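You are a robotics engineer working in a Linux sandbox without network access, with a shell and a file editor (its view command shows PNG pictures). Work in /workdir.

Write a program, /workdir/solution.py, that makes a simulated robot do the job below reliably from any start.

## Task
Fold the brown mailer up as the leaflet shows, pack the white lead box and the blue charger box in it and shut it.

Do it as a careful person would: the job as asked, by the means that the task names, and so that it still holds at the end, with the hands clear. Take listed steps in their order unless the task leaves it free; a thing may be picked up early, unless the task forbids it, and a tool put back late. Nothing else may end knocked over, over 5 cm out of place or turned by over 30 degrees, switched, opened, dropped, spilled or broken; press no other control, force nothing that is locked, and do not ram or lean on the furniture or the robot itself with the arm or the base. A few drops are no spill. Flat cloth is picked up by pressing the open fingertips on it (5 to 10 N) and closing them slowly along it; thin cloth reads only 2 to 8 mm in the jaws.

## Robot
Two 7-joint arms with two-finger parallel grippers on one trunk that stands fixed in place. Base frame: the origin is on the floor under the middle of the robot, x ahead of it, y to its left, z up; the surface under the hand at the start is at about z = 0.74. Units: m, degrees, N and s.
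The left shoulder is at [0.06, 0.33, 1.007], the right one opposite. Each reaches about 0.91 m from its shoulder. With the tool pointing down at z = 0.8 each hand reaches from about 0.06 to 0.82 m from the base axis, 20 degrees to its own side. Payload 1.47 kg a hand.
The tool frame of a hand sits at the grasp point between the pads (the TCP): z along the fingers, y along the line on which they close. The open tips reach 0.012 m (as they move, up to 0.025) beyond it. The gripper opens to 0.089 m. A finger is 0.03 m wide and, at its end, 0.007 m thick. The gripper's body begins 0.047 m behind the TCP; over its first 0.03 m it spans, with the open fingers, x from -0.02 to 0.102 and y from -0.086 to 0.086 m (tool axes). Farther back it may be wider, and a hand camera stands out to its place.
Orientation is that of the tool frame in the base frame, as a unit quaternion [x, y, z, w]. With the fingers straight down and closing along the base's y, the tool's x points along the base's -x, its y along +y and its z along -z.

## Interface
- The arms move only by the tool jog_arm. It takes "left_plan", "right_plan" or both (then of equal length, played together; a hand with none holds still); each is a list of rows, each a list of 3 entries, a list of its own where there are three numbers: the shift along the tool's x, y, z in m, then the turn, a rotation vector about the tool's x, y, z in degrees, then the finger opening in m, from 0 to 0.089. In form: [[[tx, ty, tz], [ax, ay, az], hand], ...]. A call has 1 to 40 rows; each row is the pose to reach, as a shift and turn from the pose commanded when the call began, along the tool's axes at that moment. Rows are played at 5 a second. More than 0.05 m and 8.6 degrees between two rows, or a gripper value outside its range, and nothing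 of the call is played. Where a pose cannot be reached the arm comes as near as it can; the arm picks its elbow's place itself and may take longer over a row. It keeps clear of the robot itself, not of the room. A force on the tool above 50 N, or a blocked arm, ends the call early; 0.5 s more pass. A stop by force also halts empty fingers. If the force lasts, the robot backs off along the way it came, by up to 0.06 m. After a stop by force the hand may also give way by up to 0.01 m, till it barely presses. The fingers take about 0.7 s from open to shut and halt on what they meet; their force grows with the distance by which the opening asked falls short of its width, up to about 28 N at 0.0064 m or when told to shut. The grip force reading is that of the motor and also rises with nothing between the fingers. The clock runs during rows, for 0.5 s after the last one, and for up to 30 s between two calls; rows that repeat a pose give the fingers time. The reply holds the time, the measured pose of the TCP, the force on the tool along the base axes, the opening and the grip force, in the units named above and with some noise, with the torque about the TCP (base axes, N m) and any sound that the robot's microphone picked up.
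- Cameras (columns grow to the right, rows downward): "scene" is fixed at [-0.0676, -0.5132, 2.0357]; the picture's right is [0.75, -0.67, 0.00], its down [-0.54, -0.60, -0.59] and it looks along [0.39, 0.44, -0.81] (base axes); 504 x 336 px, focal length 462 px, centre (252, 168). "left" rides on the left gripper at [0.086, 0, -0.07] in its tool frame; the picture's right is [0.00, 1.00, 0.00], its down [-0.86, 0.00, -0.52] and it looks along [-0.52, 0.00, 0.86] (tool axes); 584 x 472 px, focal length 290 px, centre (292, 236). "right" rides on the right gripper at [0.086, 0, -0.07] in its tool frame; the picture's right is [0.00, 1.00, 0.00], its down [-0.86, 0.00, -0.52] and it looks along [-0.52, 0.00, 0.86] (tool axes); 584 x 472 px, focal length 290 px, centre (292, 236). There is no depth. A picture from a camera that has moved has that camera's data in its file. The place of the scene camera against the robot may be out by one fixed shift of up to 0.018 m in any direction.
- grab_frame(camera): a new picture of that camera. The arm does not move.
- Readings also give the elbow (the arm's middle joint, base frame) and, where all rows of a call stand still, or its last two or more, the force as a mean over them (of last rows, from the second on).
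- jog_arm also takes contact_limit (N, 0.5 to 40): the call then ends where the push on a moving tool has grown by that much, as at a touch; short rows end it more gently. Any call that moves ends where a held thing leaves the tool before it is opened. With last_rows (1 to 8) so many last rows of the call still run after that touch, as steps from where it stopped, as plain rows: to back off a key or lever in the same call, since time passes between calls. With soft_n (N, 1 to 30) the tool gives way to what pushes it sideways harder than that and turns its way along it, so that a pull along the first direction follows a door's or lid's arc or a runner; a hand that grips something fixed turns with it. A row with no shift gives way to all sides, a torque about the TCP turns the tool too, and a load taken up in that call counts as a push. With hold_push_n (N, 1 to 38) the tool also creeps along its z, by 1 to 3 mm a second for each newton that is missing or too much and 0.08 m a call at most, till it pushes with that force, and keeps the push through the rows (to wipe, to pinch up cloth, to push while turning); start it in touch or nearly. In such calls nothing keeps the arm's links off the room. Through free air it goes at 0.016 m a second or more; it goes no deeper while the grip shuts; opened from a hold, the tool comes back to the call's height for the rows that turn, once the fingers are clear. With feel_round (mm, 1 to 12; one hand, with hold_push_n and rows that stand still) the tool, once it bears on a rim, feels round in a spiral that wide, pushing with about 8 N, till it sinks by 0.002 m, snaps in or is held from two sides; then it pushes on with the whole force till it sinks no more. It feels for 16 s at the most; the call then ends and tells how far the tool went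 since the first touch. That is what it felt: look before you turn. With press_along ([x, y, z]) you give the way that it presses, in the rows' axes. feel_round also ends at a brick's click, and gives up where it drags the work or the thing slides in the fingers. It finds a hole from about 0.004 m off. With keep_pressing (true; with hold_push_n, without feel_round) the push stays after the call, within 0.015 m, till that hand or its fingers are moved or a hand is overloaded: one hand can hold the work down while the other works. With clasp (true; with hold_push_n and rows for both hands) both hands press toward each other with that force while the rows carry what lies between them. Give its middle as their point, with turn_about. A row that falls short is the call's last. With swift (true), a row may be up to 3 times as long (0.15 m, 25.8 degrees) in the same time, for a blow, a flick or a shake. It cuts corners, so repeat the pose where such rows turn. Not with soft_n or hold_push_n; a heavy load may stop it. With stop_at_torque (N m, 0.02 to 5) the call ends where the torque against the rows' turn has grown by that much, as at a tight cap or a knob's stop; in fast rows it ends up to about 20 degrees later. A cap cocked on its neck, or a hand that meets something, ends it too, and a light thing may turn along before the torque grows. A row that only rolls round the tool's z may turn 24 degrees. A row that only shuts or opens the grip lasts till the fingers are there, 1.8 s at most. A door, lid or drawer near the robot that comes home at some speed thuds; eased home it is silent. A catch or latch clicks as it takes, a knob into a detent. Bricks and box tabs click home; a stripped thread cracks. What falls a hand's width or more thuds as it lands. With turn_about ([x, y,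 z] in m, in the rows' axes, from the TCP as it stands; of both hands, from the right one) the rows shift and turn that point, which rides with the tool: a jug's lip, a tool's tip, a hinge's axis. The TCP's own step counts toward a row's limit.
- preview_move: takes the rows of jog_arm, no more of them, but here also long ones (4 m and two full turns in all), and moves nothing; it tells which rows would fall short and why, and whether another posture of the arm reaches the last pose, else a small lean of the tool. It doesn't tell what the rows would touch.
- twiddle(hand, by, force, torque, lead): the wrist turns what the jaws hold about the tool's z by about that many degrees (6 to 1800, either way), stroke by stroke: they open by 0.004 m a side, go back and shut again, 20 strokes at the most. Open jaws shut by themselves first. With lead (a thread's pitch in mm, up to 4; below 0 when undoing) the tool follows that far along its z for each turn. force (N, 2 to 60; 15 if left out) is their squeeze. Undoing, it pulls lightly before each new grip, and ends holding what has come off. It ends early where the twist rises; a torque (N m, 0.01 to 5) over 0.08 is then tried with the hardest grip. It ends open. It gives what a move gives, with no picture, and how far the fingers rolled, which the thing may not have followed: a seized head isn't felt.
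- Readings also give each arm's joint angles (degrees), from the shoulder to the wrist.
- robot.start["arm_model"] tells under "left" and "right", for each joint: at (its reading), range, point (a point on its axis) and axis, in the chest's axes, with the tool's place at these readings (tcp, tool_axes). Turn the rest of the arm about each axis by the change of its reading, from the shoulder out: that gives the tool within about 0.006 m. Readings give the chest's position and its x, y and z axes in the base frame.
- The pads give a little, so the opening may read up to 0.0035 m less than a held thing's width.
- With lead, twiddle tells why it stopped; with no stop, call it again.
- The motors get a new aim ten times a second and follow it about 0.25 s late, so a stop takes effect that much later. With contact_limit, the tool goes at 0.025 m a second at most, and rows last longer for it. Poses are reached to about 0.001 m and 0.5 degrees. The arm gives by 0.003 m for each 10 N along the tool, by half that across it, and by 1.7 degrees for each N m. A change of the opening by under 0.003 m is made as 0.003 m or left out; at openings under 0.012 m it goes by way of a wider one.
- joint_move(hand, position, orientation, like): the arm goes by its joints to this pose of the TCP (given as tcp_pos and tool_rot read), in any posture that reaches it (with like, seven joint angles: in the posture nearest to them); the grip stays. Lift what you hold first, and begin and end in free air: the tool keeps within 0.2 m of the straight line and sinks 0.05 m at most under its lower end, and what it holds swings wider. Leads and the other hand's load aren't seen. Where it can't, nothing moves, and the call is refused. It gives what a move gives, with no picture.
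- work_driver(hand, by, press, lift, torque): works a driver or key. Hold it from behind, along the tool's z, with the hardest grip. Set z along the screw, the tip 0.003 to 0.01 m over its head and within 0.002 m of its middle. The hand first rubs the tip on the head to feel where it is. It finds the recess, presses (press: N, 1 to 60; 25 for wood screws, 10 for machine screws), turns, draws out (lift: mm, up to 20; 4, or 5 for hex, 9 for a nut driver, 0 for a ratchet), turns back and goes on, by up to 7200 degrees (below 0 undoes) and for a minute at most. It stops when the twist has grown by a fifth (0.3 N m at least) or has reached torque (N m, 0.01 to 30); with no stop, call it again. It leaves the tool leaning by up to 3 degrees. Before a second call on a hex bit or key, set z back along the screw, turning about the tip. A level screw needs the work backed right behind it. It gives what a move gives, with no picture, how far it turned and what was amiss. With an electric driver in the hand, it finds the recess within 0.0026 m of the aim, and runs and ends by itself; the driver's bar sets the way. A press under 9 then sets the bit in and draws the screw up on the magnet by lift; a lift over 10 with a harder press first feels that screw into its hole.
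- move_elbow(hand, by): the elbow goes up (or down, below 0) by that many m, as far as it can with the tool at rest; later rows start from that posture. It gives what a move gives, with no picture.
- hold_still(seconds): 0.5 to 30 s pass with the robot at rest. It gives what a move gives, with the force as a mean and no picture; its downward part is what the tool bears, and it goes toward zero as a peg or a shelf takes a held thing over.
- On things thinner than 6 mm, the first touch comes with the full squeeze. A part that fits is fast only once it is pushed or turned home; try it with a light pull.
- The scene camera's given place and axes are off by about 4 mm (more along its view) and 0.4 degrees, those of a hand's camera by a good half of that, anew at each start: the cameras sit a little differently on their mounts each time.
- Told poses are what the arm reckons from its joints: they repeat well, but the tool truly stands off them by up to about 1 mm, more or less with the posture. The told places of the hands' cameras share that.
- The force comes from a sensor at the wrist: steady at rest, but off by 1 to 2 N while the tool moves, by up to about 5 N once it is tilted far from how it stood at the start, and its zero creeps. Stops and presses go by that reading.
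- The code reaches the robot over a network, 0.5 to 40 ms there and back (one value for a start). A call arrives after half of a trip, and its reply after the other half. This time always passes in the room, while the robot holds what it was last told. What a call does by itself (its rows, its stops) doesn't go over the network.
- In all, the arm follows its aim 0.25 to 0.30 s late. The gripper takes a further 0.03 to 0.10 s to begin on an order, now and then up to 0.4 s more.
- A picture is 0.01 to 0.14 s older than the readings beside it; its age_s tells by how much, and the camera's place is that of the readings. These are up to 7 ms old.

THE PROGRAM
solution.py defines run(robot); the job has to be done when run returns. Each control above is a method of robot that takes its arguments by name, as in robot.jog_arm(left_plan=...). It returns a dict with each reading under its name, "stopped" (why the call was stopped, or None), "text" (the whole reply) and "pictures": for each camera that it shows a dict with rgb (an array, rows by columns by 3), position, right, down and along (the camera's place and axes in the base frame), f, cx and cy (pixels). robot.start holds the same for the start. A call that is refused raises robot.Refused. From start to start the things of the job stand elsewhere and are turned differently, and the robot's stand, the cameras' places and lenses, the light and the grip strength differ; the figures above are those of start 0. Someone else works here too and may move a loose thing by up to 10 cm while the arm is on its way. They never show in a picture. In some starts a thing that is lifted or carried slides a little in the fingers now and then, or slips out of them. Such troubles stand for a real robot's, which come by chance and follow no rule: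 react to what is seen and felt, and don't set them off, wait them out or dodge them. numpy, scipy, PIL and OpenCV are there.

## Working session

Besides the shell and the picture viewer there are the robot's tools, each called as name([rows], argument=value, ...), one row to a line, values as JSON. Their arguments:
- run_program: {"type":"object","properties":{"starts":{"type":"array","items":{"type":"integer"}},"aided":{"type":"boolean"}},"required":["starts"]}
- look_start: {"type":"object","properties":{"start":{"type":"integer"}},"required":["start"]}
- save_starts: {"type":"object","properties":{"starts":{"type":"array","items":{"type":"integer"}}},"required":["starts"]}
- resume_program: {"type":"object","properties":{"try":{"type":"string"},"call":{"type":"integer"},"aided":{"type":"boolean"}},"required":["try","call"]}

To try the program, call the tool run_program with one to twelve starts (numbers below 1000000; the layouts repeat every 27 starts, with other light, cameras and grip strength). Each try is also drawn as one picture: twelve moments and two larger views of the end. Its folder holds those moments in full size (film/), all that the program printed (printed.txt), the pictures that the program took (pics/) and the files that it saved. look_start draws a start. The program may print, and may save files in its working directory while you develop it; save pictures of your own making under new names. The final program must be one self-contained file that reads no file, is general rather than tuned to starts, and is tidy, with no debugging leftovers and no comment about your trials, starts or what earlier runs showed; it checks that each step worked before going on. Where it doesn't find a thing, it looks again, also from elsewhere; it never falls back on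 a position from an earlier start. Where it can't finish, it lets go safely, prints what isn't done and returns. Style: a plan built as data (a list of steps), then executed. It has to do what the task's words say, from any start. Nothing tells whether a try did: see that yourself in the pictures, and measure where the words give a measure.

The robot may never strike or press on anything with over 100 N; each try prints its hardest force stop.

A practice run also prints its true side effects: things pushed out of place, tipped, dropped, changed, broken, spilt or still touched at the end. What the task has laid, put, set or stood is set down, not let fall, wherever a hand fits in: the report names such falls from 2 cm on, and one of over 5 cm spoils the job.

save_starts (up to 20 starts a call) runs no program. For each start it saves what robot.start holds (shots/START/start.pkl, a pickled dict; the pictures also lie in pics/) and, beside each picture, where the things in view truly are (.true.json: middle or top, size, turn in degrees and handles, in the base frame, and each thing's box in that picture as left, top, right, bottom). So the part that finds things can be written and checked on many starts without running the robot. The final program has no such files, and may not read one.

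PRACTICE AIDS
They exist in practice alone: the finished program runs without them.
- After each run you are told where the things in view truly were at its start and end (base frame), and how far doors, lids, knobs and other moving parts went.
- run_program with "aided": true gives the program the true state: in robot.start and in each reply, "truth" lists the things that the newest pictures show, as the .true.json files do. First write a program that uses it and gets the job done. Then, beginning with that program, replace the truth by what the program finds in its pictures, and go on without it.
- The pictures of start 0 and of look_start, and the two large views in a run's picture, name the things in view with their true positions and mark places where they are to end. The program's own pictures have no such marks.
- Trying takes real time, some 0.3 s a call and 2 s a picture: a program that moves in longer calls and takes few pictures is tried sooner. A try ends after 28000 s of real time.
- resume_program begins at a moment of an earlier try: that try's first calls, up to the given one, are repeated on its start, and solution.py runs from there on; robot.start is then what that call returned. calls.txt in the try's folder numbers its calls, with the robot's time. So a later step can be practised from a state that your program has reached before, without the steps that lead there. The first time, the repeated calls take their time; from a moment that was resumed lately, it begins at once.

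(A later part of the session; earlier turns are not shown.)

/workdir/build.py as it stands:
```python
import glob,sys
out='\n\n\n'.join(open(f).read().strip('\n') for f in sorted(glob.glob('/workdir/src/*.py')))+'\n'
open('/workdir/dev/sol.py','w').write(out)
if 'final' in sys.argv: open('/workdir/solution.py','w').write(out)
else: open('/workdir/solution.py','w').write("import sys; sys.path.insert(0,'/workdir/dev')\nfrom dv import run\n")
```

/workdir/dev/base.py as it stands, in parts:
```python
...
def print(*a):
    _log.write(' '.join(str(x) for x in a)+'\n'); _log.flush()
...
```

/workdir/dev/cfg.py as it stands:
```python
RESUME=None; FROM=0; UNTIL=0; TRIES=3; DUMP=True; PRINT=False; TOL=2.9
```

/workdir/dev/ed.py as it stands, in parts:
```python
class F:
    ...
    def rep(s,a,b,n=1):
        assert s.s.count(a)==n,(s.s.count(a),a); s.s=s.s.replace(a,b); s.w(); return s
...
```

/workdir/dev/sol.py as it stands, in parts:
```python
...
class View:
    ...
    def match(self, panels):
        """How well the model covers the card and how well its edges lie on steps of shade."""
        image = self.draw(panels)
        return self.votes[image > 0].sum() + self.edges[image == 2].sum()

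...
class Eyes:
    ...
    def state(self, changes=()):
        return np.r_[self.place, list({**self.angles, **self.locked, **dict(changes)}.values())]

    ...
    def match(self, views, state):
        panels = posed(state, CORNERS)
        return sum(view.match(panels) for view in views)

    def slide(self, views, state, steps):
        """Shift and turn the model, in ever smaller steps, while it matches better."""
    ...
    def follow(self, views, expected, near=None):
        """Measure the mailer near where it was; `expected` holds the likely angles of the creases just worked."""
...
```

```bash
cd /workdir && cat src/a_model.py && cat src/c_vision.py
```

```text
"""Fold the brown mailer, pack the two boxes in it and shut it.

One hand holds the card while the other bends a crease past its angle, so that it
springs back to about square. After each step the hand cameras fit a model of the
card to its outline; that gives its place and shows whether the step worked.

Lengths are in mm, angles in degrees. The mailer's frame has its origin on the bench
under the middle of the base panel, u to the right, v toward the lid and z up.
A hand pose is [u, v, z, lean_u, lean_v, cam, opening]: the middle of the fingertips,
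the lean of the hand from upright, the bearing of its camera and the finger opening.
Poses are written for the right hand; the left hand plays them mirrored.
"""
import re
from collections import namedtuple
from functools import partial

import cv2
import numpy as np
from scipy.ndimage import map_coordinates
from scipy.spatial.transform import Rotation

HANDS = ('left', 'right')
SIDE = {'left': -1, 'right': 1}
OTHER = {'left': 'right', 'right': 'left'}
BENCH_Z = 740.0
UP = np.array([0.0, 0.0, 1.0])
ramp = np.interp


class Trouble(Exception):
    """A step did not go as it should."""


class Lost(Trouble):
    """A thing is not to be seen where it should be."""


# ------------------------------------------------------------------ geometry

def sin(degrees):
    return np.sin(np.radians(degrees))


def cos(degrees):
    return np.cos(np.radians(degrees))


def bearing(x, y):
    return np.degrees(np.arctan2(y, x))


def heading(degrees):
    return np.array([cos(degrees), sin(degrees), 0.0])


def wrap(degrees, period=360):
    return (degrees + period / 2) % period - period / 2


def unit(vector):
    return np.asarray(vector, float) / np.linalg.norm(vector)


def size(move):
    """How far a shift in x and y with a turn carries the corners of the mailer."""
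    return np.linalg.norm(move * [1, 1, 2])


def turn(axis, degrees):
    return cv2.Rodrigues(unit(axis) * np.radians(degrees))[0]


def axes_from(z, x):
    """Right-handed axes with this z, and an x as near to the given one as may be."""
    z = unit(z)
    x = unit(x - z * (x @ z))
    return np.column_stack([x, np.cross(z, x), z])


def grid(*ranges):
    return np.stack(np.meshgrid(*ranges, indexing='ij'), -1).reshape(-1, len(ranges)).astype(float)


def rectangle(u0, u1, v0, v1):
    return [(u0, v0), (u1, v0), (u1, v1), (u0, v1)]


def distance_to(outline, points):
    """Distance of each 2D point from a convex polygon; 0 inside it."""
    corners = np.array(outline, float)
    sides = np.roll(corners, -1, 0) - corners
    offsets = points[:, None, :2] - corners
    along = np.clip((offsets * sides).sum(-1) / (sides * sides).sum(-1), 0, 1)
    distance = np.linalg.norm(offsets - along[..., None] * sides, axis=-1).min(1)
    cross = sides[:, 0] * offsets[..., 1] - sides[:, 1] * offsets[..., 0]
    return np.where((cross >= 0).all(1) | (cross <= 0).all(1), 0, distance)


# ------------------------------------------------------------------ the card

Panel = namedtuple('Panel', 'parent pivot axis outline')
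HALF_CARD = 1.5
LID_END = 238.5


def cut_blank():
    """The panels of the flat blank, each hinged to one listed before it."""
    panels = {
        'base': Panel(None, None, None, rectangle(-98, 98, -59, 59)),
        'front': Panel('base', (0, -59), (-1, 0), rectangle(-95.3, 95.3, -123.3, -59)),
        'back': Panel('base', (0, 59), (1, 0), rectangle(-95.3, 95.3, 59, 123.3)),
        'lid': Panel('back', (0, 123.3), (1, 0), rectangle(-88, 88, 123.3, LID_END)),
        'tuck': Panel('lid', (0, LID_END), (1, 0), [
            (-82, LID_END), (82, LID_END), (82, 276), (76, 290), (62, 296), (-62, 296), (-76, 290), (-82, 276)]),
    }
    ear = [(95.3, 62.5), (145.5, 62.5), (149.3, 66), (149.3, 105.5), (125, 120), (95.3, 120)]
    wing = [(87.5, 126), (100, 129), (118.5, 142), (133, 159.5), (142.5, 175), (142.5, 211), (87.5, 230.5)]
    for side, sign in SIDE.items():
        for name, parent, outline in (
                ('front ear', 'front', [(u, -v) for u, v in ear]),
                ('back ear', 'back', ear),
                ('outer', 'base', rectangle(98, 163.5, -61, 61)),
                ('top', f'outer {side}', rectangle(163.5, 170.5, -57, 57)),
                ('inner', f'top {side}', [(170.5, -57), (232, -54), (232, 54), (170.5, 57)]),
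                ('wing', 'lid', wing)):
            outline = [(sign * u, v) for u, v in outline]
            panels[f'{name} {side}'] = Panel(parent, (outline[0][0], 0), (0, -sign), outline)
    return panels


PANELS = cut_blank()
CREASES = [name for name in PANELS if name != 'base']


def placements(angles):
    """Rotation and shift of each panel in the mailer's frame at these crease angles."""
    placed = {'base': (np.eye(3), HALF_CARD * UP)}
    for name in CREASES:
        parent, pivot, axis, _ = PANELS[name]
        rotation, shift = placed[parent]
        fold, pivot = turn([*axis, 0], angles.get(name, 0)), np.array([*pivot, 0.0])
        placed[name] = rotation @ fold, shift + rotation @ (pivot - fold @ pivot)
    return placed


def on_card(angles, panel, u, v, w=0):
    """Where a point of the flat blank, w above the card's middle, comes to lie."""
    rotation, shift = placements(angles)[panel]
    return rotation @ [u, v, w] + shift


# ------------------------------------------------------------------ hand poses

def tip_length(opening):
    """How far the fingertips reach beyond the TCP."""
    return np.sqrt(55 ** 2 - (opening / 2 - 9) ** 2) - 30


def finger_points(opening):
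    """Points of both fingers in tool axes, from the middle of the tips."""
    across, pad = np.linspace(-15, 15, 11), opening / 2
    finger = np.vstack([grid(across, [pad, pad + 6], np.linspace(-12, 0, 5)),
                        grid(across, [pad, pad + 12.5], np.linspace(-42, -12, 9))])
    return np.vstack([finger, finger * [1, -1, 1]])


def tool_axes(pose):
    upright = axes_from(-UP, heading(pose[5]))
    return cv2.Rodrigues(np.radians([-pose[4], pose[3], 0.0]))[0] @ upright


def pose_at(point, lean_u=0, lean_v=0, cam=270, opening=0, pad=0):
    """The pose that puts the tips, or the place `pad` beside their middle along y, at a point."""
    pose = np.array([*point, lean_u, lean_v, cam, opening], float)
    pose[:3] -= tool_axes(pose)[:, 1] * pad
    return pose


def pose_from(point, axes, near_cam, opening):
    up = -axes[:, 2]
    lean = np.degrees(np.arccos(np.clip(up[2], -1, 1))) * heading(bearing(up[0], up[1]))
    x = cv2.Rodrigues(np.radians([lean[1], -lean[0], 0.0]))[0] @ axes[:, 0]
    return np.array([*point, *lean[:2], near_cam + wrap(bearing(x[0], x[1]) - near_cam), opening])


def moved(pose, u=0, v=0, z=0):
    return pose + [u, v, z, 0, 0, 0, 0]


def carried(pose, u, v, angle):
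    """The pose turned about the frame's z, then shifted."""
    rotation = turn(UP, angle)
    return np.r_[rotation @ pose[:3] + [u, v, 0], rotation[:2, :2] @ pose[3:5], pose[5] + angle, pose[6]]


def opened(pose, opening):
    return np.r_[pose[:6], opening]


def resting(pose, z=0):
    """The pose raised or lowered until the lowest corner of a finger is at z."""
    return moved(pose, z=z - pose[2] - (finger_points(pose[6]) @ tool_axes(pose)[2]).min())


def touching(angles, panel, pose, finger=0, level=False):
    """The pose moved toward a panel until the outer (1), inner (-1) or either finger meets its outside."""
    rotation, shift = placements(angles)[panel]
    axes, points = tool_axes(pose), finger_points(pose[6])
    points = points[points[:, 1] * axes[0, 1] * finger >= 0]
    local = (points @ axes.T + pose[:3] - shift) @ rotation
    over = distance_to(PANELS[panel].outline, local) < 1
    way = rotation[:, 2] * [1, 1, not level]
    return moved(pose, *way / (way @ way) * (-local[over, 2].max() - HALF_CARD)) if over.any() else pose


def trace(path, *corners, step=4):
    """Poses of a path whose arguments run through these corners, the first one left out."""
    corners = [np.atleast_1d(corner).astype(float) for corner in corners]
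    return [path(*arguments) for a, b in zip(corners, corners[1:])
            for arguments in np.linspace(a, b, int(np.ceil(abs(b - a).max() / step)) + 1)[1:]]


# ------------------------------------------------------------------ vision

# A finger in its own camera's picture: column from the middle, row, and columns gained per mm of opening.
OWN_FINGER = np.array([(-2, 264, 1.15), (18, 264, 1.35), (38, 292, 1.35), (46, 352, 1.6), (60, 362, 2), (108, 400, 2.1),
                       (233, 440, 0.7), (292, 445, 0), (292, 472, 0), (-2, 472, 0), (-2, 442, 0), (-2, 440, 1.8)])
# Balls that cover the other hand: x and z in its tool axes, radius, and radius gained per mm of opening.
HAND_BALLS = [(0, 5, 22, 0.5), (0, -20, 32, 0.5), (0, -50, 50, 0.45), (0, -85, 55, 0.3), (90, -88, 38, 0),
              (55, -125, 30, 0)] + [(0, z, 58, 0) for z in range(-120, -330, -35)]
BALL = np.array([unit(point) for point in grid(*[(-1, -0.4, 0.4, 1)] * 3)])
MOUNT_SPREAD = np.array([2, 2, 3, 0.25, 0.25, 0.25])


def card_points(spacing):
    """For each panel, points round both faces of the flat card, no farther apart than this."""
    points = {}
    for name, panel in PANELS.items():
        corners = np.array(panel.outline, float)
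        rim = np.vstack([np.linspace(a, b, int(np.linalg.norm(b - a) / spacing) + 1, endpoint=False)
                         for a, b in zip(corners, np.roll(corners, -1, 0))])
        points[name] = np.vstack([np.c_[rim, np.full(len(rim), w)] for w in (HALF_CARD, -HALF_CARD)])
    return points


CORNERS, RIMS = card_points(1000), card_points(6)


def posed(state, points):
    """Where each panel's points lie over the bench; a state is x, y, yaw and then the crease angles."""
    frame, top_face = turn(UP, state[2]), [-np.inf, -np.inf, 2 * HALF_CARD]
    return [np.maximum(points[name] @ (frame @ rotation).T + frame @ shift + [*state[:2], 0], top_face)
            for name, (rotation, shift) in placements(dict(zip(CREASES, state[3:]))).items()]


def widened(image, by):
    return cv2.dilate(image.astype('f4'), np.ones((2 * by + 1, 2 * by + 1), 'u1'))


def sample(image, pixels):
    return map_coordinates(image, [pixels[:, 1], pixels[:, 0]], order=1, mode='nearest')


class View:
    """A picture from a hand, and what it shows: card, other things, or the hands themselves."""

    def __init__(self, picture, mount, opening, other_hand):
        self.picture, self.mount = picture, mount
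        self.position = 1000 * np.array(picture['position']) - BENCH_Z * UP
        self.axes = np.column_stack([picture['right'], picture['down'], picture['along']])
        self.hidden = self.hands(opening, *other_hand)
        self.rgb = self.balanced(cv2.GaussianBlur(np.asarray(picture['rgb'], 'f4'), (0, 0), 0.8))
        red, green, blue = cv2.split(self.rgb)
        light = red + green + blue + 15
        brown = (red - blue - 2.2 * abs(red - 2.15 * green + 1.15 * blue) - 3) / light > 0.05
        brown = cv2.morphologyEx(cv2.medianBlur(brown.astype('u1'), 3), cv2.MORPH_CLOSE, np.ones((3, 3), 'u1'))
        # The card ends where its colour has dropped to half.
        card = (widened(1 - brown, 2) == 0) | ((widened(brown, 1) > 0) & (red - blue > widened(red - blue, 2) / 2))
        inside, outside = (cv2.distanceTransform(mask.astype('u1'), cv2.DIST_L2, 0) for mask in (card, ~card))
        self.distance = cv2.GaussianBlur(np.where(card, 0.5 - inside, outside - 0.5).astype('f4'), (0, 0), 0.8)
        self.votes = np.where(self.hidden, 0, np.where(card, 1, -1)).astype('f4')
        shade = cv2.GaussianBlur(np.log(light), (0, 0), 1)
        step = np.minimum(widened(shade, 2) + widened(-shade, 2), 0.5)
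        self.edges = np.where(self.hidden, 0, 8 * step - 1.5).astype('f4')

    def project(self, points):
        shift, twist = self.mount.reshape(2, 3)
        local = (points - self.position) @ self.axes @ cv2.Rodrigues(np.radians(twist))[0] - shift
        centre = self.picture['cx'] - 0.5, self.picture['cy'] - 0.5
        return centre + self.picture['f'] * local[:, :2] / np.maximum(local[:, 2:], 20)

    def hands(self, own_opening, tcp, axes, opening):
        mask = np.ones(np.shape(self.picture['rgb'])[:2], 'u1')
        mask[3:-3, 3:-3] = 0
        columns, rows, gains = OWN_FINGER.T
        for sign in (-1, 1):
            cv2.fillPoly(mask, [np.c_[self.picture['cx'] + sign * (columns + gains * own_opening), rows].astype('i4')], 1)
        for x, z, radius, gain in HAND_BALLS:
            rim = tcp - BENCH_Z * UP + axes @ [x, 0, z] + (radius + gain * opening) * BALL
            if ((rim - self.position) @ self.axes[:, 2]).min() > 20:
                cv2.fillConvexPoly(mask, cv2.convexHull(self.project(rim).astype('i4')), 1)
        return mask > 0

    def balanced(self, rgb):
        """The colours scaled so that the bench is a middle grey."""
        pixels = self.project(grid(range(380, 750, 6), range(-600, 600, 6), [0]))
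        seen = pixels[sample(self.hidden.astype('f4'), pixels) == 0].astype(int)
        colours = rgb[seen[:, 1], seen[:, 0]]
        warmth = (colours[:, 0] - colours[:, 2]) / (colours.sum(1) + 15)
        pale = (abs(warmth) < 0.12) & (colours.sum(1) > 180)
        if pale.sum() < 50:
            return rgb
        return rgb * 150 / np.median(colours[pale & (warmth < np.percentile(warmth[pale], 10) + 0.05)], 0).astype('f4')

    def draw(self, panels):
        """The model as this camera sees it: 1 on the card, 2 on its edges."""
        image = np.zeros(self.hidden.shape, 'u1')
        for corners in sorted(panels, key=lambda corners: corners[:, 2].mean()):
            hull = cv2.convexHull((self.project(corners) * 16).astype('i4'))
            cv2.fillConvexPoly(image, hull, 1, shift=4)
            cv2.polylines(image, [hull], True, 2, shift=4)
        return image

    def match(self, panels):
        """How well the model covers the card and how well its edges lie on steps of shade."""
        image = self.draw(panels)
        return self.votes[image > 0].sum() + self.edges[image == 2].sum()

    def outline(self, state):
        """Which rim points of the model lie on its outline, in free view."""
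        pixels = self.project(np.vstack(posed(state, RIMS)))
        border = widened(self.draw(posed(state, CORNERS)) == 0, 1)
        return (sample(border, pixels) > 0.4) & (sample(widened(self.hidden, 3), pixels) == 0)

    def box_match(self, box, z, centre, yaw, reach, step):
        """The best place for the top of a box turned by yaw, by the least contrast along its four sides."""
        length, width, height = box.size
        count = int((reach + length / 2) / step) + 8
        flat = step * grid(*[np.arange(-count, count + 1)] * 2)
        points = np.c_[flat @ turn(UP, yaw)[:2, :2].T + centre, np.full(len(flat), z + height)]
        pixels = self.project(points).astype('f4').reshape(2 * count + 1, -1, 2)
        colour = cv2.remap(np.where(self.hidden, np.nan, box.colour(self.rgb)).astype('f4'), pixels, None,
                           cv2.INTER_LINEAR, borderValue=np.nan)
        sides = []
        for axis, across, along in ((0, length, width), (1, width, length)):
            span = (int(along / step / 2) * 2 - 1, 3)
            band = cv2.sepFilter2D(colour, -1, *[np.ones(n) / n for n in (span[::-1] if axis else span)])
            half = round(across / step / 2)
            sides += [np.roll(band, sign * (half - 2), axis) - np.roll(band, sign * (half + 2), axis)
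                      for sign in (1, -1)]
        score = np.nan_to_num(np.min(sides, 0) + np.mean(sides, 0) / 2).ravel() * (abs(flat).max(1) <= reach)
        return score.max(), np.r_[points[score.argmax(), :2], yaw]


class Eyes:
    """Keeps the place and the crease angles of the mailer, the places of the boxes and the cameras' errors."""

    def __init__(self):
        self.place, self.angles, self.boxes = np.zeros(3), dict.fromkeys(CREASES, 0.0), {}
        self.locked, self.taken = {}, np.zeros((0, 2))
        self.mounts = {hand: np.zeros(6) for hand in HANDS}

    def state(self, changes=()):
        return np.r_[self.place, list({**self.angles, **self.locked, **dict(changes)}.values())]

    def keep(self, state):
        self.place, self.angles = state[:3], dict(zip(CREASES, state[3:]))

    def match(self, views, state):
        panels = posed(state, CORNERS)
        return sum(view.match(panels) for view in views)

    def slide(self, views, state, steps):
        """Shift and turn the model, in ever smaller steps, while it matches better."""
        best = self.match(views, state)
        for step in steps:
            for _ in range(8):
                moves = np.eye(len(state))[:3] * [[step], [step], [step / 2]]
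                score, trial = max(((self.match(views, state + move), state + move) for move in [*moves, *-moves]),
                                   key=lambda pair: pair[0])
                if score <= best:
                    break
                best, state = score, trial
        return state

    def bend(self, views, state, crease, reach):
        """The state with one crease at the angle that matches best."""
        move = np.eye(len(state))[3 + CREASES.index(crease)]
        changes = [change for change in range(-reach, reach + 1, 3) if -6 < state @ move + change < 125] or [0]
        return state + move * max(changes, key=lambda change: self.match(views, state + move * change) - 2 * abs(change))

    def fit(self, views, state, mounts=()):
        """Fit the model's outline, and these camera errors, by least squares; tells the share of it that fits."""
        loose = (state[3:] > 15) & [crease not in self.locked for crease in CREASES]
        loose[CREASES.index('lid')] = state[3 + CREASES.index('back')] > 15
        spread = np.r_[20, 20, 10, np.where(loose, 4, 0.3), np.tile(MOUNT_SPREAD, len(mounts))]
        prior = values = np.r_[state, np.zeros(6 * len(mounts))]

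        def misses(values):
            for mount, errors in zip(mounts, values[len(state):].reshape(-1, 6)):
                mount[:] = errors
            points = np.vstack(posed(values[:len(state)], RIMS))
            return np.concatenate([sample(view.distance, view.project(points[chosen]))
                                   for view, chosen in zip(views, outlines)])

        for scale in (6, 4, 3, 2, 1.5, 1, 1, 1):
            outlines = [view.outline(values[:len(state)]) for view in views]
            slopes = np.column_stack([(misses(values + change) - misses(values - change)) * 10
                                      for change in np.diag(spread / 20 * np.where(spread > 5, 0.3, 1))])
            slopes /= np.where(spread > 5, 0.3, 1)
            miss = misses(values)
            weighted = slopes.T * 0.3 / (1 + (miss / scale) ** 2) ** 2
            values = values - spread * np.linalg.solve(weighted @ slopes + np.eye(len(values)),
                                                       weighted @ miss + (values - prior) / spread)
        return values[:len(state)], (abs(misses(values)) < 2).sum() / max(len(miss), 60)

    def follow(self, views, expected, near=None):
        """Measure the mailer near where it was; `expected` holds the likely angles of the creases just worked."""
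        loose = {crease: 24 for crease in ('front', 'back') if self.angles[crease] > 15 and crease not in self.locked}
        loose.update({'lid': 24} if self.angles['back'] > 15 else {}, **dict.fromkeys(expected, 90))

        def bent(state, most):
            for crease, reach in loose.items():
                state = self.bend(views, state, crease, min(reach, most))
            return state

        before, after = (np.r_[self.place if near is None else near, self.state(changes)[3:]] for changes in ({}, expected))
        guesses = before, bent(before, 90), after, bent(after, 90)
        state = max((self.slide(views, guess, (16, 8, 4)) for guess in guesses), key=partial(self.match, views))
        for most in (90, 12):
            state = self.slide(views, bent(state, most), (4, 2))
        state, share = self.fit(views, state)
        if share > 0.55:
            self.keep(state)
        return share > 0.55

    def find(self, views):
        """Search the whole bench for the mailer. True if it is found."""
        match = partial(self.match, views)
        places = grid(range(300, 661, 60), range(-300, 301, 60), range(-240, 31, 30))
        guesses = sorted((np.r_[place, self.state()[3:]] for place in places), key=match)
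        return self.follow(views, {}, max((self.slide(views, state, (32, 16, 8)) for state in guesses[-3:]), key=match)[:3])

    def calibrate(self, views):
        """Find how the cameras sit on their mounts, from views of the flat blank. True if all views agree."""
        state, share = self.fit(views, self.state(), list(self.mounts.values()))
        self.keep(state)
        return share > 0.75

    def find_edge(self, views):
        """The x of the bench's near edge, where its light top gives way to the darker floor."""
        xs, ys, lights = np.arange(100, self.place[0] - 40, 4), range(-300, 301, 20), []
        for view in views:
            light = np.where(view.hidden, np.nan, view.rgb.sum(-1))
            lights.append(sample(light, view.project(grid(xs, ys, [0]))).reshape(len(xs), -1))
        light = np.hstack(lights)
        return xs[1 + np.nansum(np.clip(light[2:] - light[:-2], 0, 150), 1).argmax()]

    def find_clutter(self, views):
        """Keep the points near the robot where no view shows bare bench."""
        points = grid(range(200, 700, 8), range(-640, 641, 8), [0])
        bare = [sample((~view.hidden & (view.rgb.min(-1) > np.maximum(80, 0.78 * view.rgb.max(-1)))).astype('f4'),
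                       view.project(points)) > 0.5 for view in views]
        self.taken = points[~np.any(bare, 0), :2]

    def find_box(self, box, views, z=0, centre=(500, 0), reach=620):
        """Search for a box whose underside is at the height z. True if it is found."""
        _, place, view = max(((*view.box_match(box, z, centre, yaw, reach, 3), view)
                              for view in views for yaw in range(0, 180, 8)), key=lambda found: found[0])
        score, place = max((view.box_match(box, z, place[:2], place[2] + change, 8, 0.7) for change in range(-7, 8)),
                           key=lambda found: found[0])
        if score > 22:
            self.boxes[box.name] = place
        return score > 22
```

```bash
cd /workdir && cat dev/dv.py dev/S dev/G dev/R; ls runs | tail; ls runs/086_start10 | head -40
```

```text
"""dev wrapper: logging proxy, truth-based looks, state saving for resume"""
import sol, pickle, json, os, time, traceback, builtins, numpy as np, cv2
from sol import *
import cfg
np.set_printoptions(precision=1,suppress=True,linewidth=200)
_log=open('log.txt','a')
def log(*a): _log.write(' '.join(str(x) for x in a)+'\n'); _log.flush()
def say(*a): log('##',*a); builtins.print(*a) if cfg.PRINT else 0
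sol.print=lambda *a:(log('## !!',*a),builtins.print(*a))
NAME={'front wall':'front','back wall':'back','lid':'lid','tuck flap':'tuck'}
for s_ in HANDS:
    for a_,b_ in (('front ear','front ear'),('back ear','back ear'),('outer wall','outer'),('wall top','top'),('inner wall','inner'),('lid wing','wing')): NAME[f'{s_} {a_}']=f'{b_} {s_}'
def short(k): w=k.split(); return k if len(w)==1 else (w[0][0]+'ear' if len(w)==3 else w[0])+w[-1][0].upper()
class Proxy:
    def __init__(s,robot):
        s.r=robot; s.start=robot.start; s.Refused=robot.Refused; s.n=0; s.T={}; s.ang=dict.fromkeys(CREASES,0.); s.said=dict(s.ang); s.job=None; s.note(robot.start); s.pl=None; s.bp={}
    def note(s,r):
        for t in r.get('truth',[]) or []:
            n=t['name'].replace('brown mailer ',''); s.T[n]=t
            if 'now' in t: s.ang[NAME[n]]=t['now']
    def place(s,n='brown mailer'): t=s.T[n]; return np.array([t['centre'][0]*1000,t['centre'][1]*1000,t['yaw']])
    def __getattr__(s,name):
        f=getattr(s.r,name)
        def g(**kw):
            s.n+=1
            try: r=f(**kw)
            except Exception as e: log(s.n,name,'REFUSED',e); raise
            s.note(r); A=s.job.arms; m=''
            if name=='grab_frame' or kw.get('seconds')==.5: return r
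            for h in HANDS:
                F=A.own_axes(h).T@r[h+'_contact_force']
                if h+'_plan' in kw or kw.get('hand')==h:
                    R=Rotation.from_quat(r[h+'_tool_rot']).as_matrix(); o=r[h+'_opening']*1000
                    p=A.own_axes(h).T@(np.array(r[h+'_tcp_pos'])*1000+R[:,2]*tip_length(min(o,89))-A.origin)
                    m+=f" {h[0]}{p} F{F.round()} o{o:.0f}{'/%.0fN'%r[h+'_finger_force'] if r[h+'_finger_force']>2 else ''} j{[round(r[h+'_joint angles'][i]) for i in (0,2,6)]}"
                elif np.linalg.norm(F)>2: m+=f" |{h[0]}F{F.round()}"
            odd=[l[:140] for l in r['text'].split('\n') if not l.startswith(('left_','right_','time','chest','left joints','right joints','truth','stops so far')) and 'changed by as much' not in l and l.strip()]
            ch={k:v for k,v in s.ang.items() if abs(v-s.said[k])>cfg.TOL}; s.said.update(ch)
            m+=''.join(f' {short(k)}={v:.0f}' for k,v in ch.items())
            if 'brown mailer' in s.T:
                p=np.r_[s.place(),s.T['brown mailer'].get('tilt',0)]
                if s.pl is None or abs(p-s.pl).max()>1.5: m+=f' AT{p.round()}'; s.pl=p
            for b in ('blue charger box','white lead box'):
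                if b in s.T:
                    p=np.r_[s.place(b),s.T[b]['centre'][2]*1000-740,s.T[b].get('tilt',0)]
                    if b not in s.bp or abs(p-s.bp[b]).max()>1.5: m+=f' {b[:4]}{p.round()}'; s.bp[b]=p
            log(s.n,'t%.0f'%r['time'],name[:4] if name!='jog_arm' else '',m,'STOP' if r['stopped'] else '',odd or '')
            return r
        return g
_V=View.__init__
def _init(s,picture,mount,opening,other): s.args=(opening,other); s.raw=picture; _V(s,{**{k:picture[k] for k in ('position','right','down','along','f','cx','cy')},'rgb':np.array(picture['rgb'])},mount,opening,other)
View.__init__=_init
_fit=Eyes.fit; _bm=View.box_match; SC=[]
def fit(s,*a): r=_fit(s,*a); s.share=r[1]; return r
def bm(s,*a): r=_bm(s,*a); SC.append(r[0]); return r
Eyes.fit=fit; View.box_match=bm
class DevJob(Job):
    shot=0; depth=0; stepname=''
    def __init__(s,P):
        Job.__init__(s,P); e=s.eyes
        for name in ('follow','find','calibrate','find_box'): s.wrap(name)
    def wrap(s,name):
        f=getattr(Eyes,name)
        def g(*a):
            e=s.eyes; P=s.robot
            if s.depth: return f(e,*a)
            import copy; before=copy.deepcopy({k:v for k,v in e.__dict__.items() if not callable(v)})
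            s.depth=1; t=time.time()
            try: ok=f(e,*a)
            finally: s.depth=0
            views=a[1] if name=='find_box' else a[0]; s.shot+=1
            args=[x.name if isinstance(x,Box) else x for x in a if x is not views]
            if cfg.DUMP:
                pics=[{**{k:v for k,v in w.picture.items() if k!='rgb'},'png':cv2.imencode('.png',w.picture['rgb'])[1],'opening':w.args[0],'other':w.args[1],'hand':[h for h in HANDS if e.mounts[h] is w.mount][0]} for w in views]
                pickle.dump(dict(kind=name,pics=pics,T=P.T,ang=dict(P.ang),extra=args,step=s.stepname,n=P.n,eyes=before,reply=None),open('look%03d.pkl'%s.shot,'wb'))
            m=f'   >{s.shot} {name} {ok}'
            if name=='find_box':
                n=a[0].name; m+=f' {n[:5]} sc{max(SC[-15:]):.0f}'
                if ok:
                    m+=f' {e.boxes[n]}'
                    if n in P.T: d=e.boxes[n]-P.place(n); d[2]=wrap(d[2],180); m+=f' err{d}'
            else:
                m+=f' sh{e.share:.2f}'
                if 'brown mailer' in P.T: m+=f' err{e.place-P.place()} '+' '.join(f'{short(k)}={v:.0f}/{P.ang[k]:.0f}' for k,v in e.angles.items() if k not in e.locked and abs(v-P.ang[k])>8 or (name=='follow' and k in a[1]))
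                else: m+=f' {e.place} '+' '.join(f'{short(k)}={v:.0f}' for k,v in e.angles.items() if name=='follow' and k in a[1])
                if name=='calibrate': m+=str({h:v.round(2).tolist() for h,v in e.mounts.items()})
            log(m); return ok
        setattr(s.eyes,name,g)
def run(robot):
    P=Proxy(robot); job=DevJob(P); P.job=job; plan=PLAN
    if cfg.RESUME:
        st=pickle.load(open(cfg.RESUME,'rb')); job.arms.__dict__.update(st['arms']); job.eyes.__dict__.update(st['eyes']); job.site=st['site']; job.packed=[b for b in (WHITE_BOX,BLUE_BOX) if b.name in st.get('packed',[])]
        job.holds={h:getattr(sol,n) for h,n in st['holds'].items()}; P.n=st['n']; P.T={**st['T'],**P.T}; P.ang=st['ang']; P.said=dict(P.ang); plan=PLAN[cfg.FROM:]
    if cfg.UNTIL: plan=plan[:cfg.UNTIL-(len(PLAN)-len(plan))]
    real=sol.attempt; sol.TRIES=cfg.TRIES
    def attempt(job,step,again):
        i=[x.name for x in PLAN].index(step.name); job.stepname=step.name
        st=dict(i=i,n=P.n,T=P.T,ang=P.ang,site=job.site,eyes={k:v for k,v in job.eyes.__dict__.items() if not callable(v)},packed=[b.name for b in job.packed],arms={k:v for k,v in job.arms.__dict__.items() if k not in('robot','reply')},
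                holds={h:[n for n in dir(sol) if getattr(sol,n) is v][0] for h,v in job.holds.items()})
        if not os.path.exists('st%02d.pkl'%i): pickle.dump(st,open('st%02d.pkl'%i,'wb'))
        before=dict(P.ang); n=P.n; log('== step',i,step.name,'from call',n)
        try: real(job,step,again)
        finally: say(i,step.name,'@%d t%.0f'%(n,job.arms.reply['time']),P.place().round() if 'brown mailer' in P.T else '',' '.join(f'{short(k)}={v:.0f}' for k,v in P.ang.items() if abs(v-before[k])>2.5))
    sol.attempt=attempt
    try:
        if hasattr(cfg,'go'): cfg.go(job,P,log)
        else: sol.execute(job,plan)
    except Exception: log(traceback.format_exc()); raise
#!/bin/bash
# step summaries of the last N runs
for d in $(ls -d /workdir/runs/*/ | sort -V | tail -${1:-1}); do echo $d; grep '^##\|Error\|REFUSED' $d/log.txt | cut -c4-${2:-170}; done
#!/bin/bash
# G run from to [width]: compact log lines between two steps
sed -n "/^== step $2 /,/^== step $3 /p" /workdir/runs/$1*/log.txt | grep -v ' join \|[lr]\[2\(89\|9[01]\)\.' | sed 's/|[lr]F\[[^]]*\]//; s/ j\[[^]]*\]//; s/\. / /g; s/\.\]/]/g; s/  */ /g; s/stopped in row//; s/the held thing left.*/LEFT/' | cut -c1-${4:-120}
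#!/bin/bash
# outcomes of the rubs of a run
for d in /workdir/runs/$1*/; do echo $d; grep -v ' join ' $d/log.txt | sed 's/|[lr]F\[[^]]*\]//; s/ j\[[^]]*\]//; s/\. / /g; s/\.\]/]/g; s/  */ /g' | awk '{t=substr($2,2)+0; if ($2 ~ /^t[0-9]/) { if (t-p>=7 && t-p<=10 && prev ~ / [2-7](\.[0-9])? ?\] F/) {print "  " $0}; p=t; prev=$0}}' | cut -c1-100; done
081_start5
082_start4
082_start5
083_start4
084_start4
085_start4
086_start10
086_start6
086_start8
086_start9
calls.txt
film
film.png
log.txt
look001.pkl
look002.pkl
look003.pkl
look004.pkl
look005.pkl
look006.pkl
look007.pkl
look008.pkl
look009.pkl
look010.pkl
look011.pkl
look012.pkl
look013.pkl
look014.pkl
look015.pkl
look016.pkl
look017.pkl
look018.pkl
look019.pkl
look020.pkl
look021.pkl
look022.pkl
look023.pkl
look024.pkl
look025.pkl
look026.pkl
look027.pkl
look028.pkl
look029.pkl
look030.pkl
look031.pkl
look032.pkl
look033.pkl
look034.pkl
look035.pkl
look036.pkl
```

```bash
cd /workdir && sed -n '/^== step 5 /,/^== step 6 /p' runs/086_start8/log.txt | grep -v ' join ' | sed 's/ j\[[^]]*\]//; s/\. / /g; s/\.\]/]/g; s/  */ /g' | cut -c1-170 | head -50; sed -n '/^== step 4 /,/^## 4/p' runs/086_start10/log.txt | sed 's/ j\[[^]]*\]//; s/\. / /g; s/\.\]/]/g; s/  */ /g' | cut -c1-170 | sed -n 17,24p; sed -n 83,86p runs/086_start10/calls.txt | cut -c1-300
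```

```text
== step 5 lift the back wall from call 116
117 t234 l[ -0.4 33.7 102.2] F[ 0 -0 -0] o0/22N 
118 t237 l[290.4 1.3 170 ] F[-0 -0 -0] o0/22N 
119 t238 r[290.7 0.4 170.1] F[ 0 -0 0] o0/20N 
120 t239 l[289.3 0.2 169.7] F[-0 -1 -0] o0/22N 
122 t243 l[ 39.4 -5.8 109.6] F[-0 0 -0] o0/22N 
123 t244 l[40.4 -5 59.8] F[-0 -0 -0] o0/23N 
124 t246 l[39.8 -4 15.8] F[-0 -0 -0] o0/23N 
125 t248 l[39.9 -4.9 7.7] F[ 0 -0 0] o0/22N STOP 
126 t250 l[39.6 -4.9 7.5] F[-1 -4 24] o0/22N 
127 t252 |lF[-1 -4 24] r[189.5 -50.6 244.9] F[0 0 0] o0/20N 
 >14 follow True sh0.92 err[ 0.7 -1.2 -0.4] 
130 t257 |lF[-1 -4 24] r[ 99.3 200.4 108.4] F[ 0 -0 0] o66 
132 t258 |lF[-1 -4 24] r[ 99 200.9 60.3] F[-0 -0 0] o66 
133 t261 |lF[-1 -4 24] r[ 99.4 199.5 13.4] F[ 0 -0 0] o66 
134 t263 |lF[-1 -4 24] r[ 99.7 200 3.8] F[ 0 -0 0] o66 STOP 
135 t264 |lF[-1 -3 23] r[ 99.4 200.7 3.1] F[ 1 -1 4] o66 
136 t266 |lF[-1 -3 23] r[ 99.1 192 3.1] F[-0 2 3] o67 
137 t273 r[ 95.8 150.6 88.9] F[ 0 -0 0] o66 lid=5 AT[427 6 -90 0] STOP ['stopped in row 34 (left hand): the force on the tool passed its limit at 50 N (the readings are f
## 5 lift the back wall @116 t273 [427 6 -90] lid=5
## !! Could not lift the back wall: a hand met something hard
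138 t274 r[ 95.6 151.2 89.1] F[-0 -0 0] o80 
139 t275 r[ 96.6 150.9 110 ] F[ 0 -0 1] o80 
140 t278 r[290 0.2 169 ] F[-0 0 0] o0/22N 
141 t280 l[ 38.2 -3.2 118.4] F[ 0 -0 -0] o0/23N 
142 t282 l[290.7 1 170.2] F[ 0 -1 -1] o0/23N 
== step 5 lift the back wall from call 142
143 t285 l[ 39.4 -6.2 109.1] F[ 0 -0 -0] o0/23N 
144 t286 l[40.3 -5 59.6] F[-0 -0 -0] o0/23N 
145 t288 l[39.4 -5 15.3] F[ 0 -0 -0] o0/22N 
146 t290 l[40.3 -4.5 8.1] F[ 0 -0 0] o0/22N STOP 
147 t292 l[40.3 -4.6 7.4] F[-1 -4 24] o0/22N 
148 t295 |lF[-1 -4 24] r[190.2 -49.7 245.5] F[-0 0 0] o0/23N 
 >15 follow True sh0.72 err[ 0.3 -1.4 0.3] 
151 t300 |lF[-1 -4 24] r[100.3 199.8 110.5] F[ 0 -0 1] o66 
153 t302 |lF[-1 -4 24] r[ 99 201 59.3] F[ 0 -0 1] o66 
154 t304 |lF[-1 -4 23] r[ 99.3 199.6 13.5] F[ 0 -0 1] o66 
155 t306 |lF[-1 -4 24] r[ 99.1 200.5 3.3] F[-0 -0 1] o66 STOP 
156 t307 |lF[-1 -3 23] r[ 98.7 200.4 3.5] F[-0 1 2] o66 
157 t309 |lF[-1 -4 24] r[ 99.6 191.5 3.4] F[0 1 2] o67 
158 t317 |lF[ 3 -6 25] r[ 95.1 114.2 127.5] F[0 1 0] o67 back=30 lid=37 wingR=6 AT[424 7 -91 0] 
159 t321 hold |lF[ 3 -6 24] 
160 t324 |lF[ 3 -6 24] r[ 99.8 212.1 137.3] F[ 0 -0 1] o66 back=8 lid=12 wingR=1 
161 t326 |lF[ 1 -6 23] r[190 -50.6 243.5] F[-0 0 1] o0/23N 
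 >16 follow True sh0.89 err[ 0.6 -0.9 -0 ] back=12/8 lid=5/12
## 5 lift the back wall @142 t327 [424 7 -91] back=8 lid=12
== step 6 raise the back wall from call 163
81 t157 |lF[-1 1 29] r[ 30.6 -102.2 2.4] F[-0 0 0] o58 STOP 
82 t158 |lF[-2 1 29] r[ 30.6 -101.9 2.6] F[-2 0 2] o58 
83 t160 |lF[-2 1 28] r[ 35.8 -98.6 2.3] F[ -9 -10 4] o60/6N 
84 t161 |lF[ 0 -2 3] r[ 40.2 -92.9 3.2] F[0 0 0] o62 STOP ['stopped in row 4 (left hand): the force on the tool passed its limit at 50 N (the readings are from after the 
## 4 raise the front wall @64 t161 [428 1 -89] 
== step 4 raise the front wall from call 89
90 t174 r[191.5 -50 246.2] F[-0 0 -0] o0/17N 
 >11 follow True sh0.88 err[ 0.6 -0.7 0.5] front=3/0
83 159.5 s jog_arm
84 160.8 s jog_arm
85 161.9 s jog_arm
86 163.3 s jog_arm
```

View /workdir/runs/086_start10/film.png

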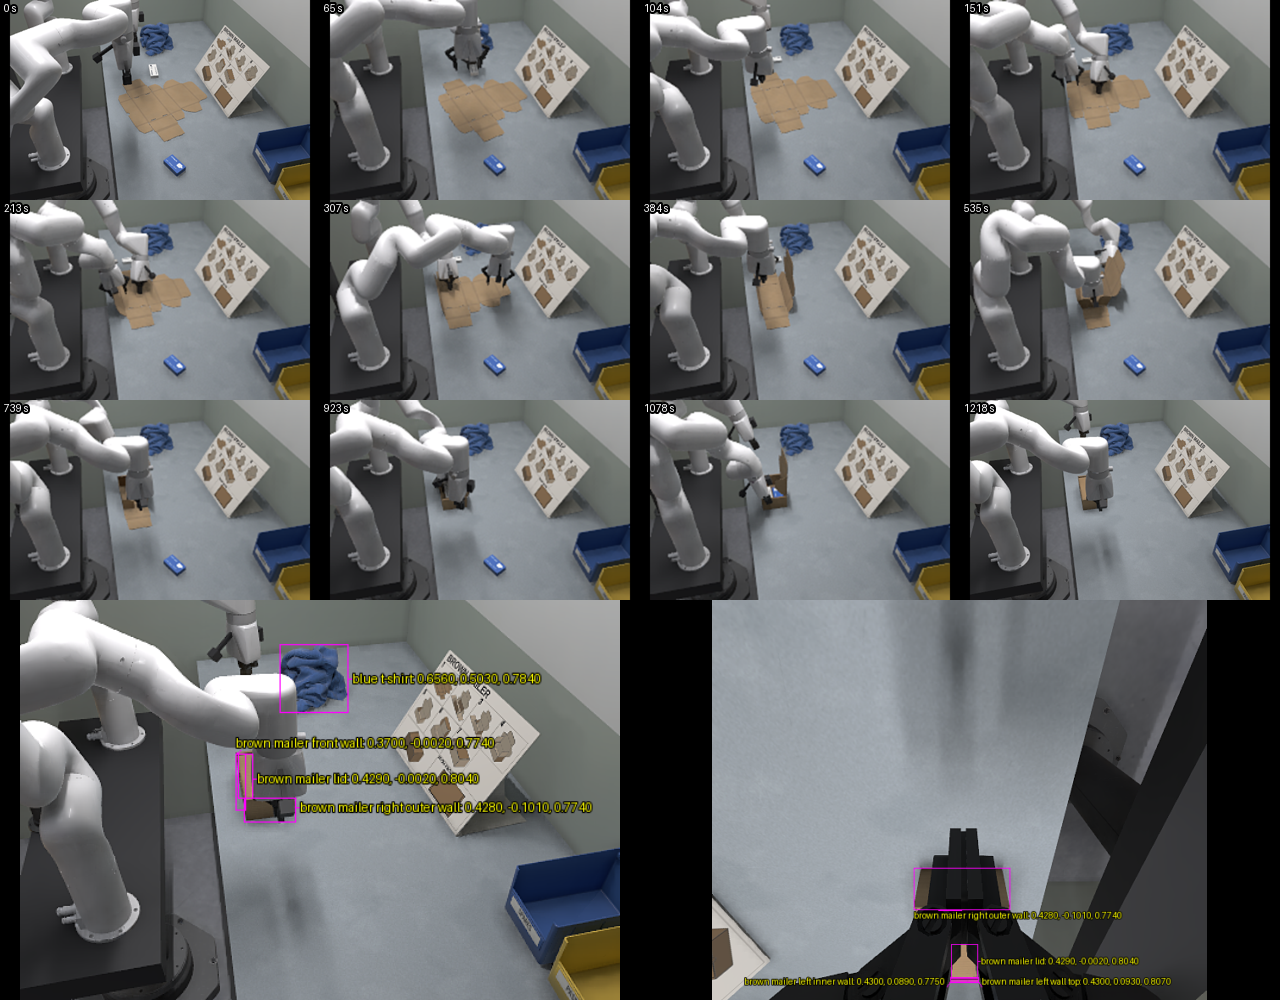

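```bash
cd /workdir && cp -r src bak/src_086 && awk 'length>120 {print FILENAME": "FNR": "length}' src/*.py; cat dev/ed.py; python3 -m pyflakes dev/sol.py 2>&1 | head
```

```text
src/c_vision.py: 75: 122
src/c_vision.py: 168: 121
src/c_vision.py: 205: 124
src/c_vision.py: 220: 124
class F:
    def __init__(s,p): s.p='/workdir/'+p; s.s=open(s.p).read()
    def rep(s,a,b,n=1):
        assert s.s.count(a)==n,(s.s.count(a),a); s.s=s.s.replace(a,b); s.w(); return s
    def between(s,a,b,new):
        i=s.s.index(a); j=s.s.index(b,i); s.s=s.s[:i]+new+s.s[j:]; s.w(); return s
    def w(s): open(s.p,'w').write(s.s)
python3.13: No module named pyflakes
```

```bash
cd /workdir/dev && cat > /tmp/e.py <<'E'
import sys; sys.path.insert(0,'/workdir/dev')
from ed import F
f=F('src/c_vision.py')
f.rep("""            cv2.fillPoly(mask, [np.c_[self.picture['cx'] + sign * (columns + gains * own_opening), rows].astype('i4')], 1)
""","""            finger = np.c_[self.picture['cx'] + sign * (columns + gains * own_opening), rows]
            cv2.fillPoly(mask, [finger.astype('i4')], 1)
""")
f.rep("""        return state + move * max(changes, key=lambda change: self.match(views, state + move * change) - 2 * abs(change))
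""","""        best = max(changes, key=lambda change: self.match(views, state + move * change) - 2 * abs(change))
        return state + move * best
""")
f.rep("""        before, after = (np.r_[self.place if near is None else near, self.state(changes)[3:]] for changes in ({}, expected))
""","""        place = self.place if near is None else near
        before, after = (np.r_[place, self.state(changes)[3:]] for changes in ({}, expected))
""")
f.rep("""        return self.follow(views, {}, max((self.slide(views, state, (32, 16, 8)) for state in guesses[-3:]), key=match)[:3])
""","""        best = max((self.slide(views, state, (32, 16, 8)) for state in guesses[-3:]), key=match)
        return self.follow(views, {}, best[:3])
""")
E
python3 /tmp/e.py && cd .. && sed -i 's/TRIES=3/TRIES=4/' dev/cfg.py && python3 build.py && awk 'length>120' dev/sol.py; python3 - <<'E'
import ast,re
s=open('/workdir/dev/sol.py').read()
t=ast.parse(s)
names=set()
for n in ast.walk(t):
    if isinstance(n,(ast.FunctionDef,ast.ClassDef)): names.add(n.name)
for n in t.body:
    if isinstance(n,ast.Assign):
        for x in ast.walk(n.targets[0]):
            if isinstance(x,ast.Name): names.add(x.id)
print([n for n in names if len(re.findall(r'\b'+n+r'\b',s))<2])
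E
df -h /workdir | tail -1; du -sh runs
```

```text
[]
/dev/vda        252G  2.3G   79G   3% /
862M	runs
```

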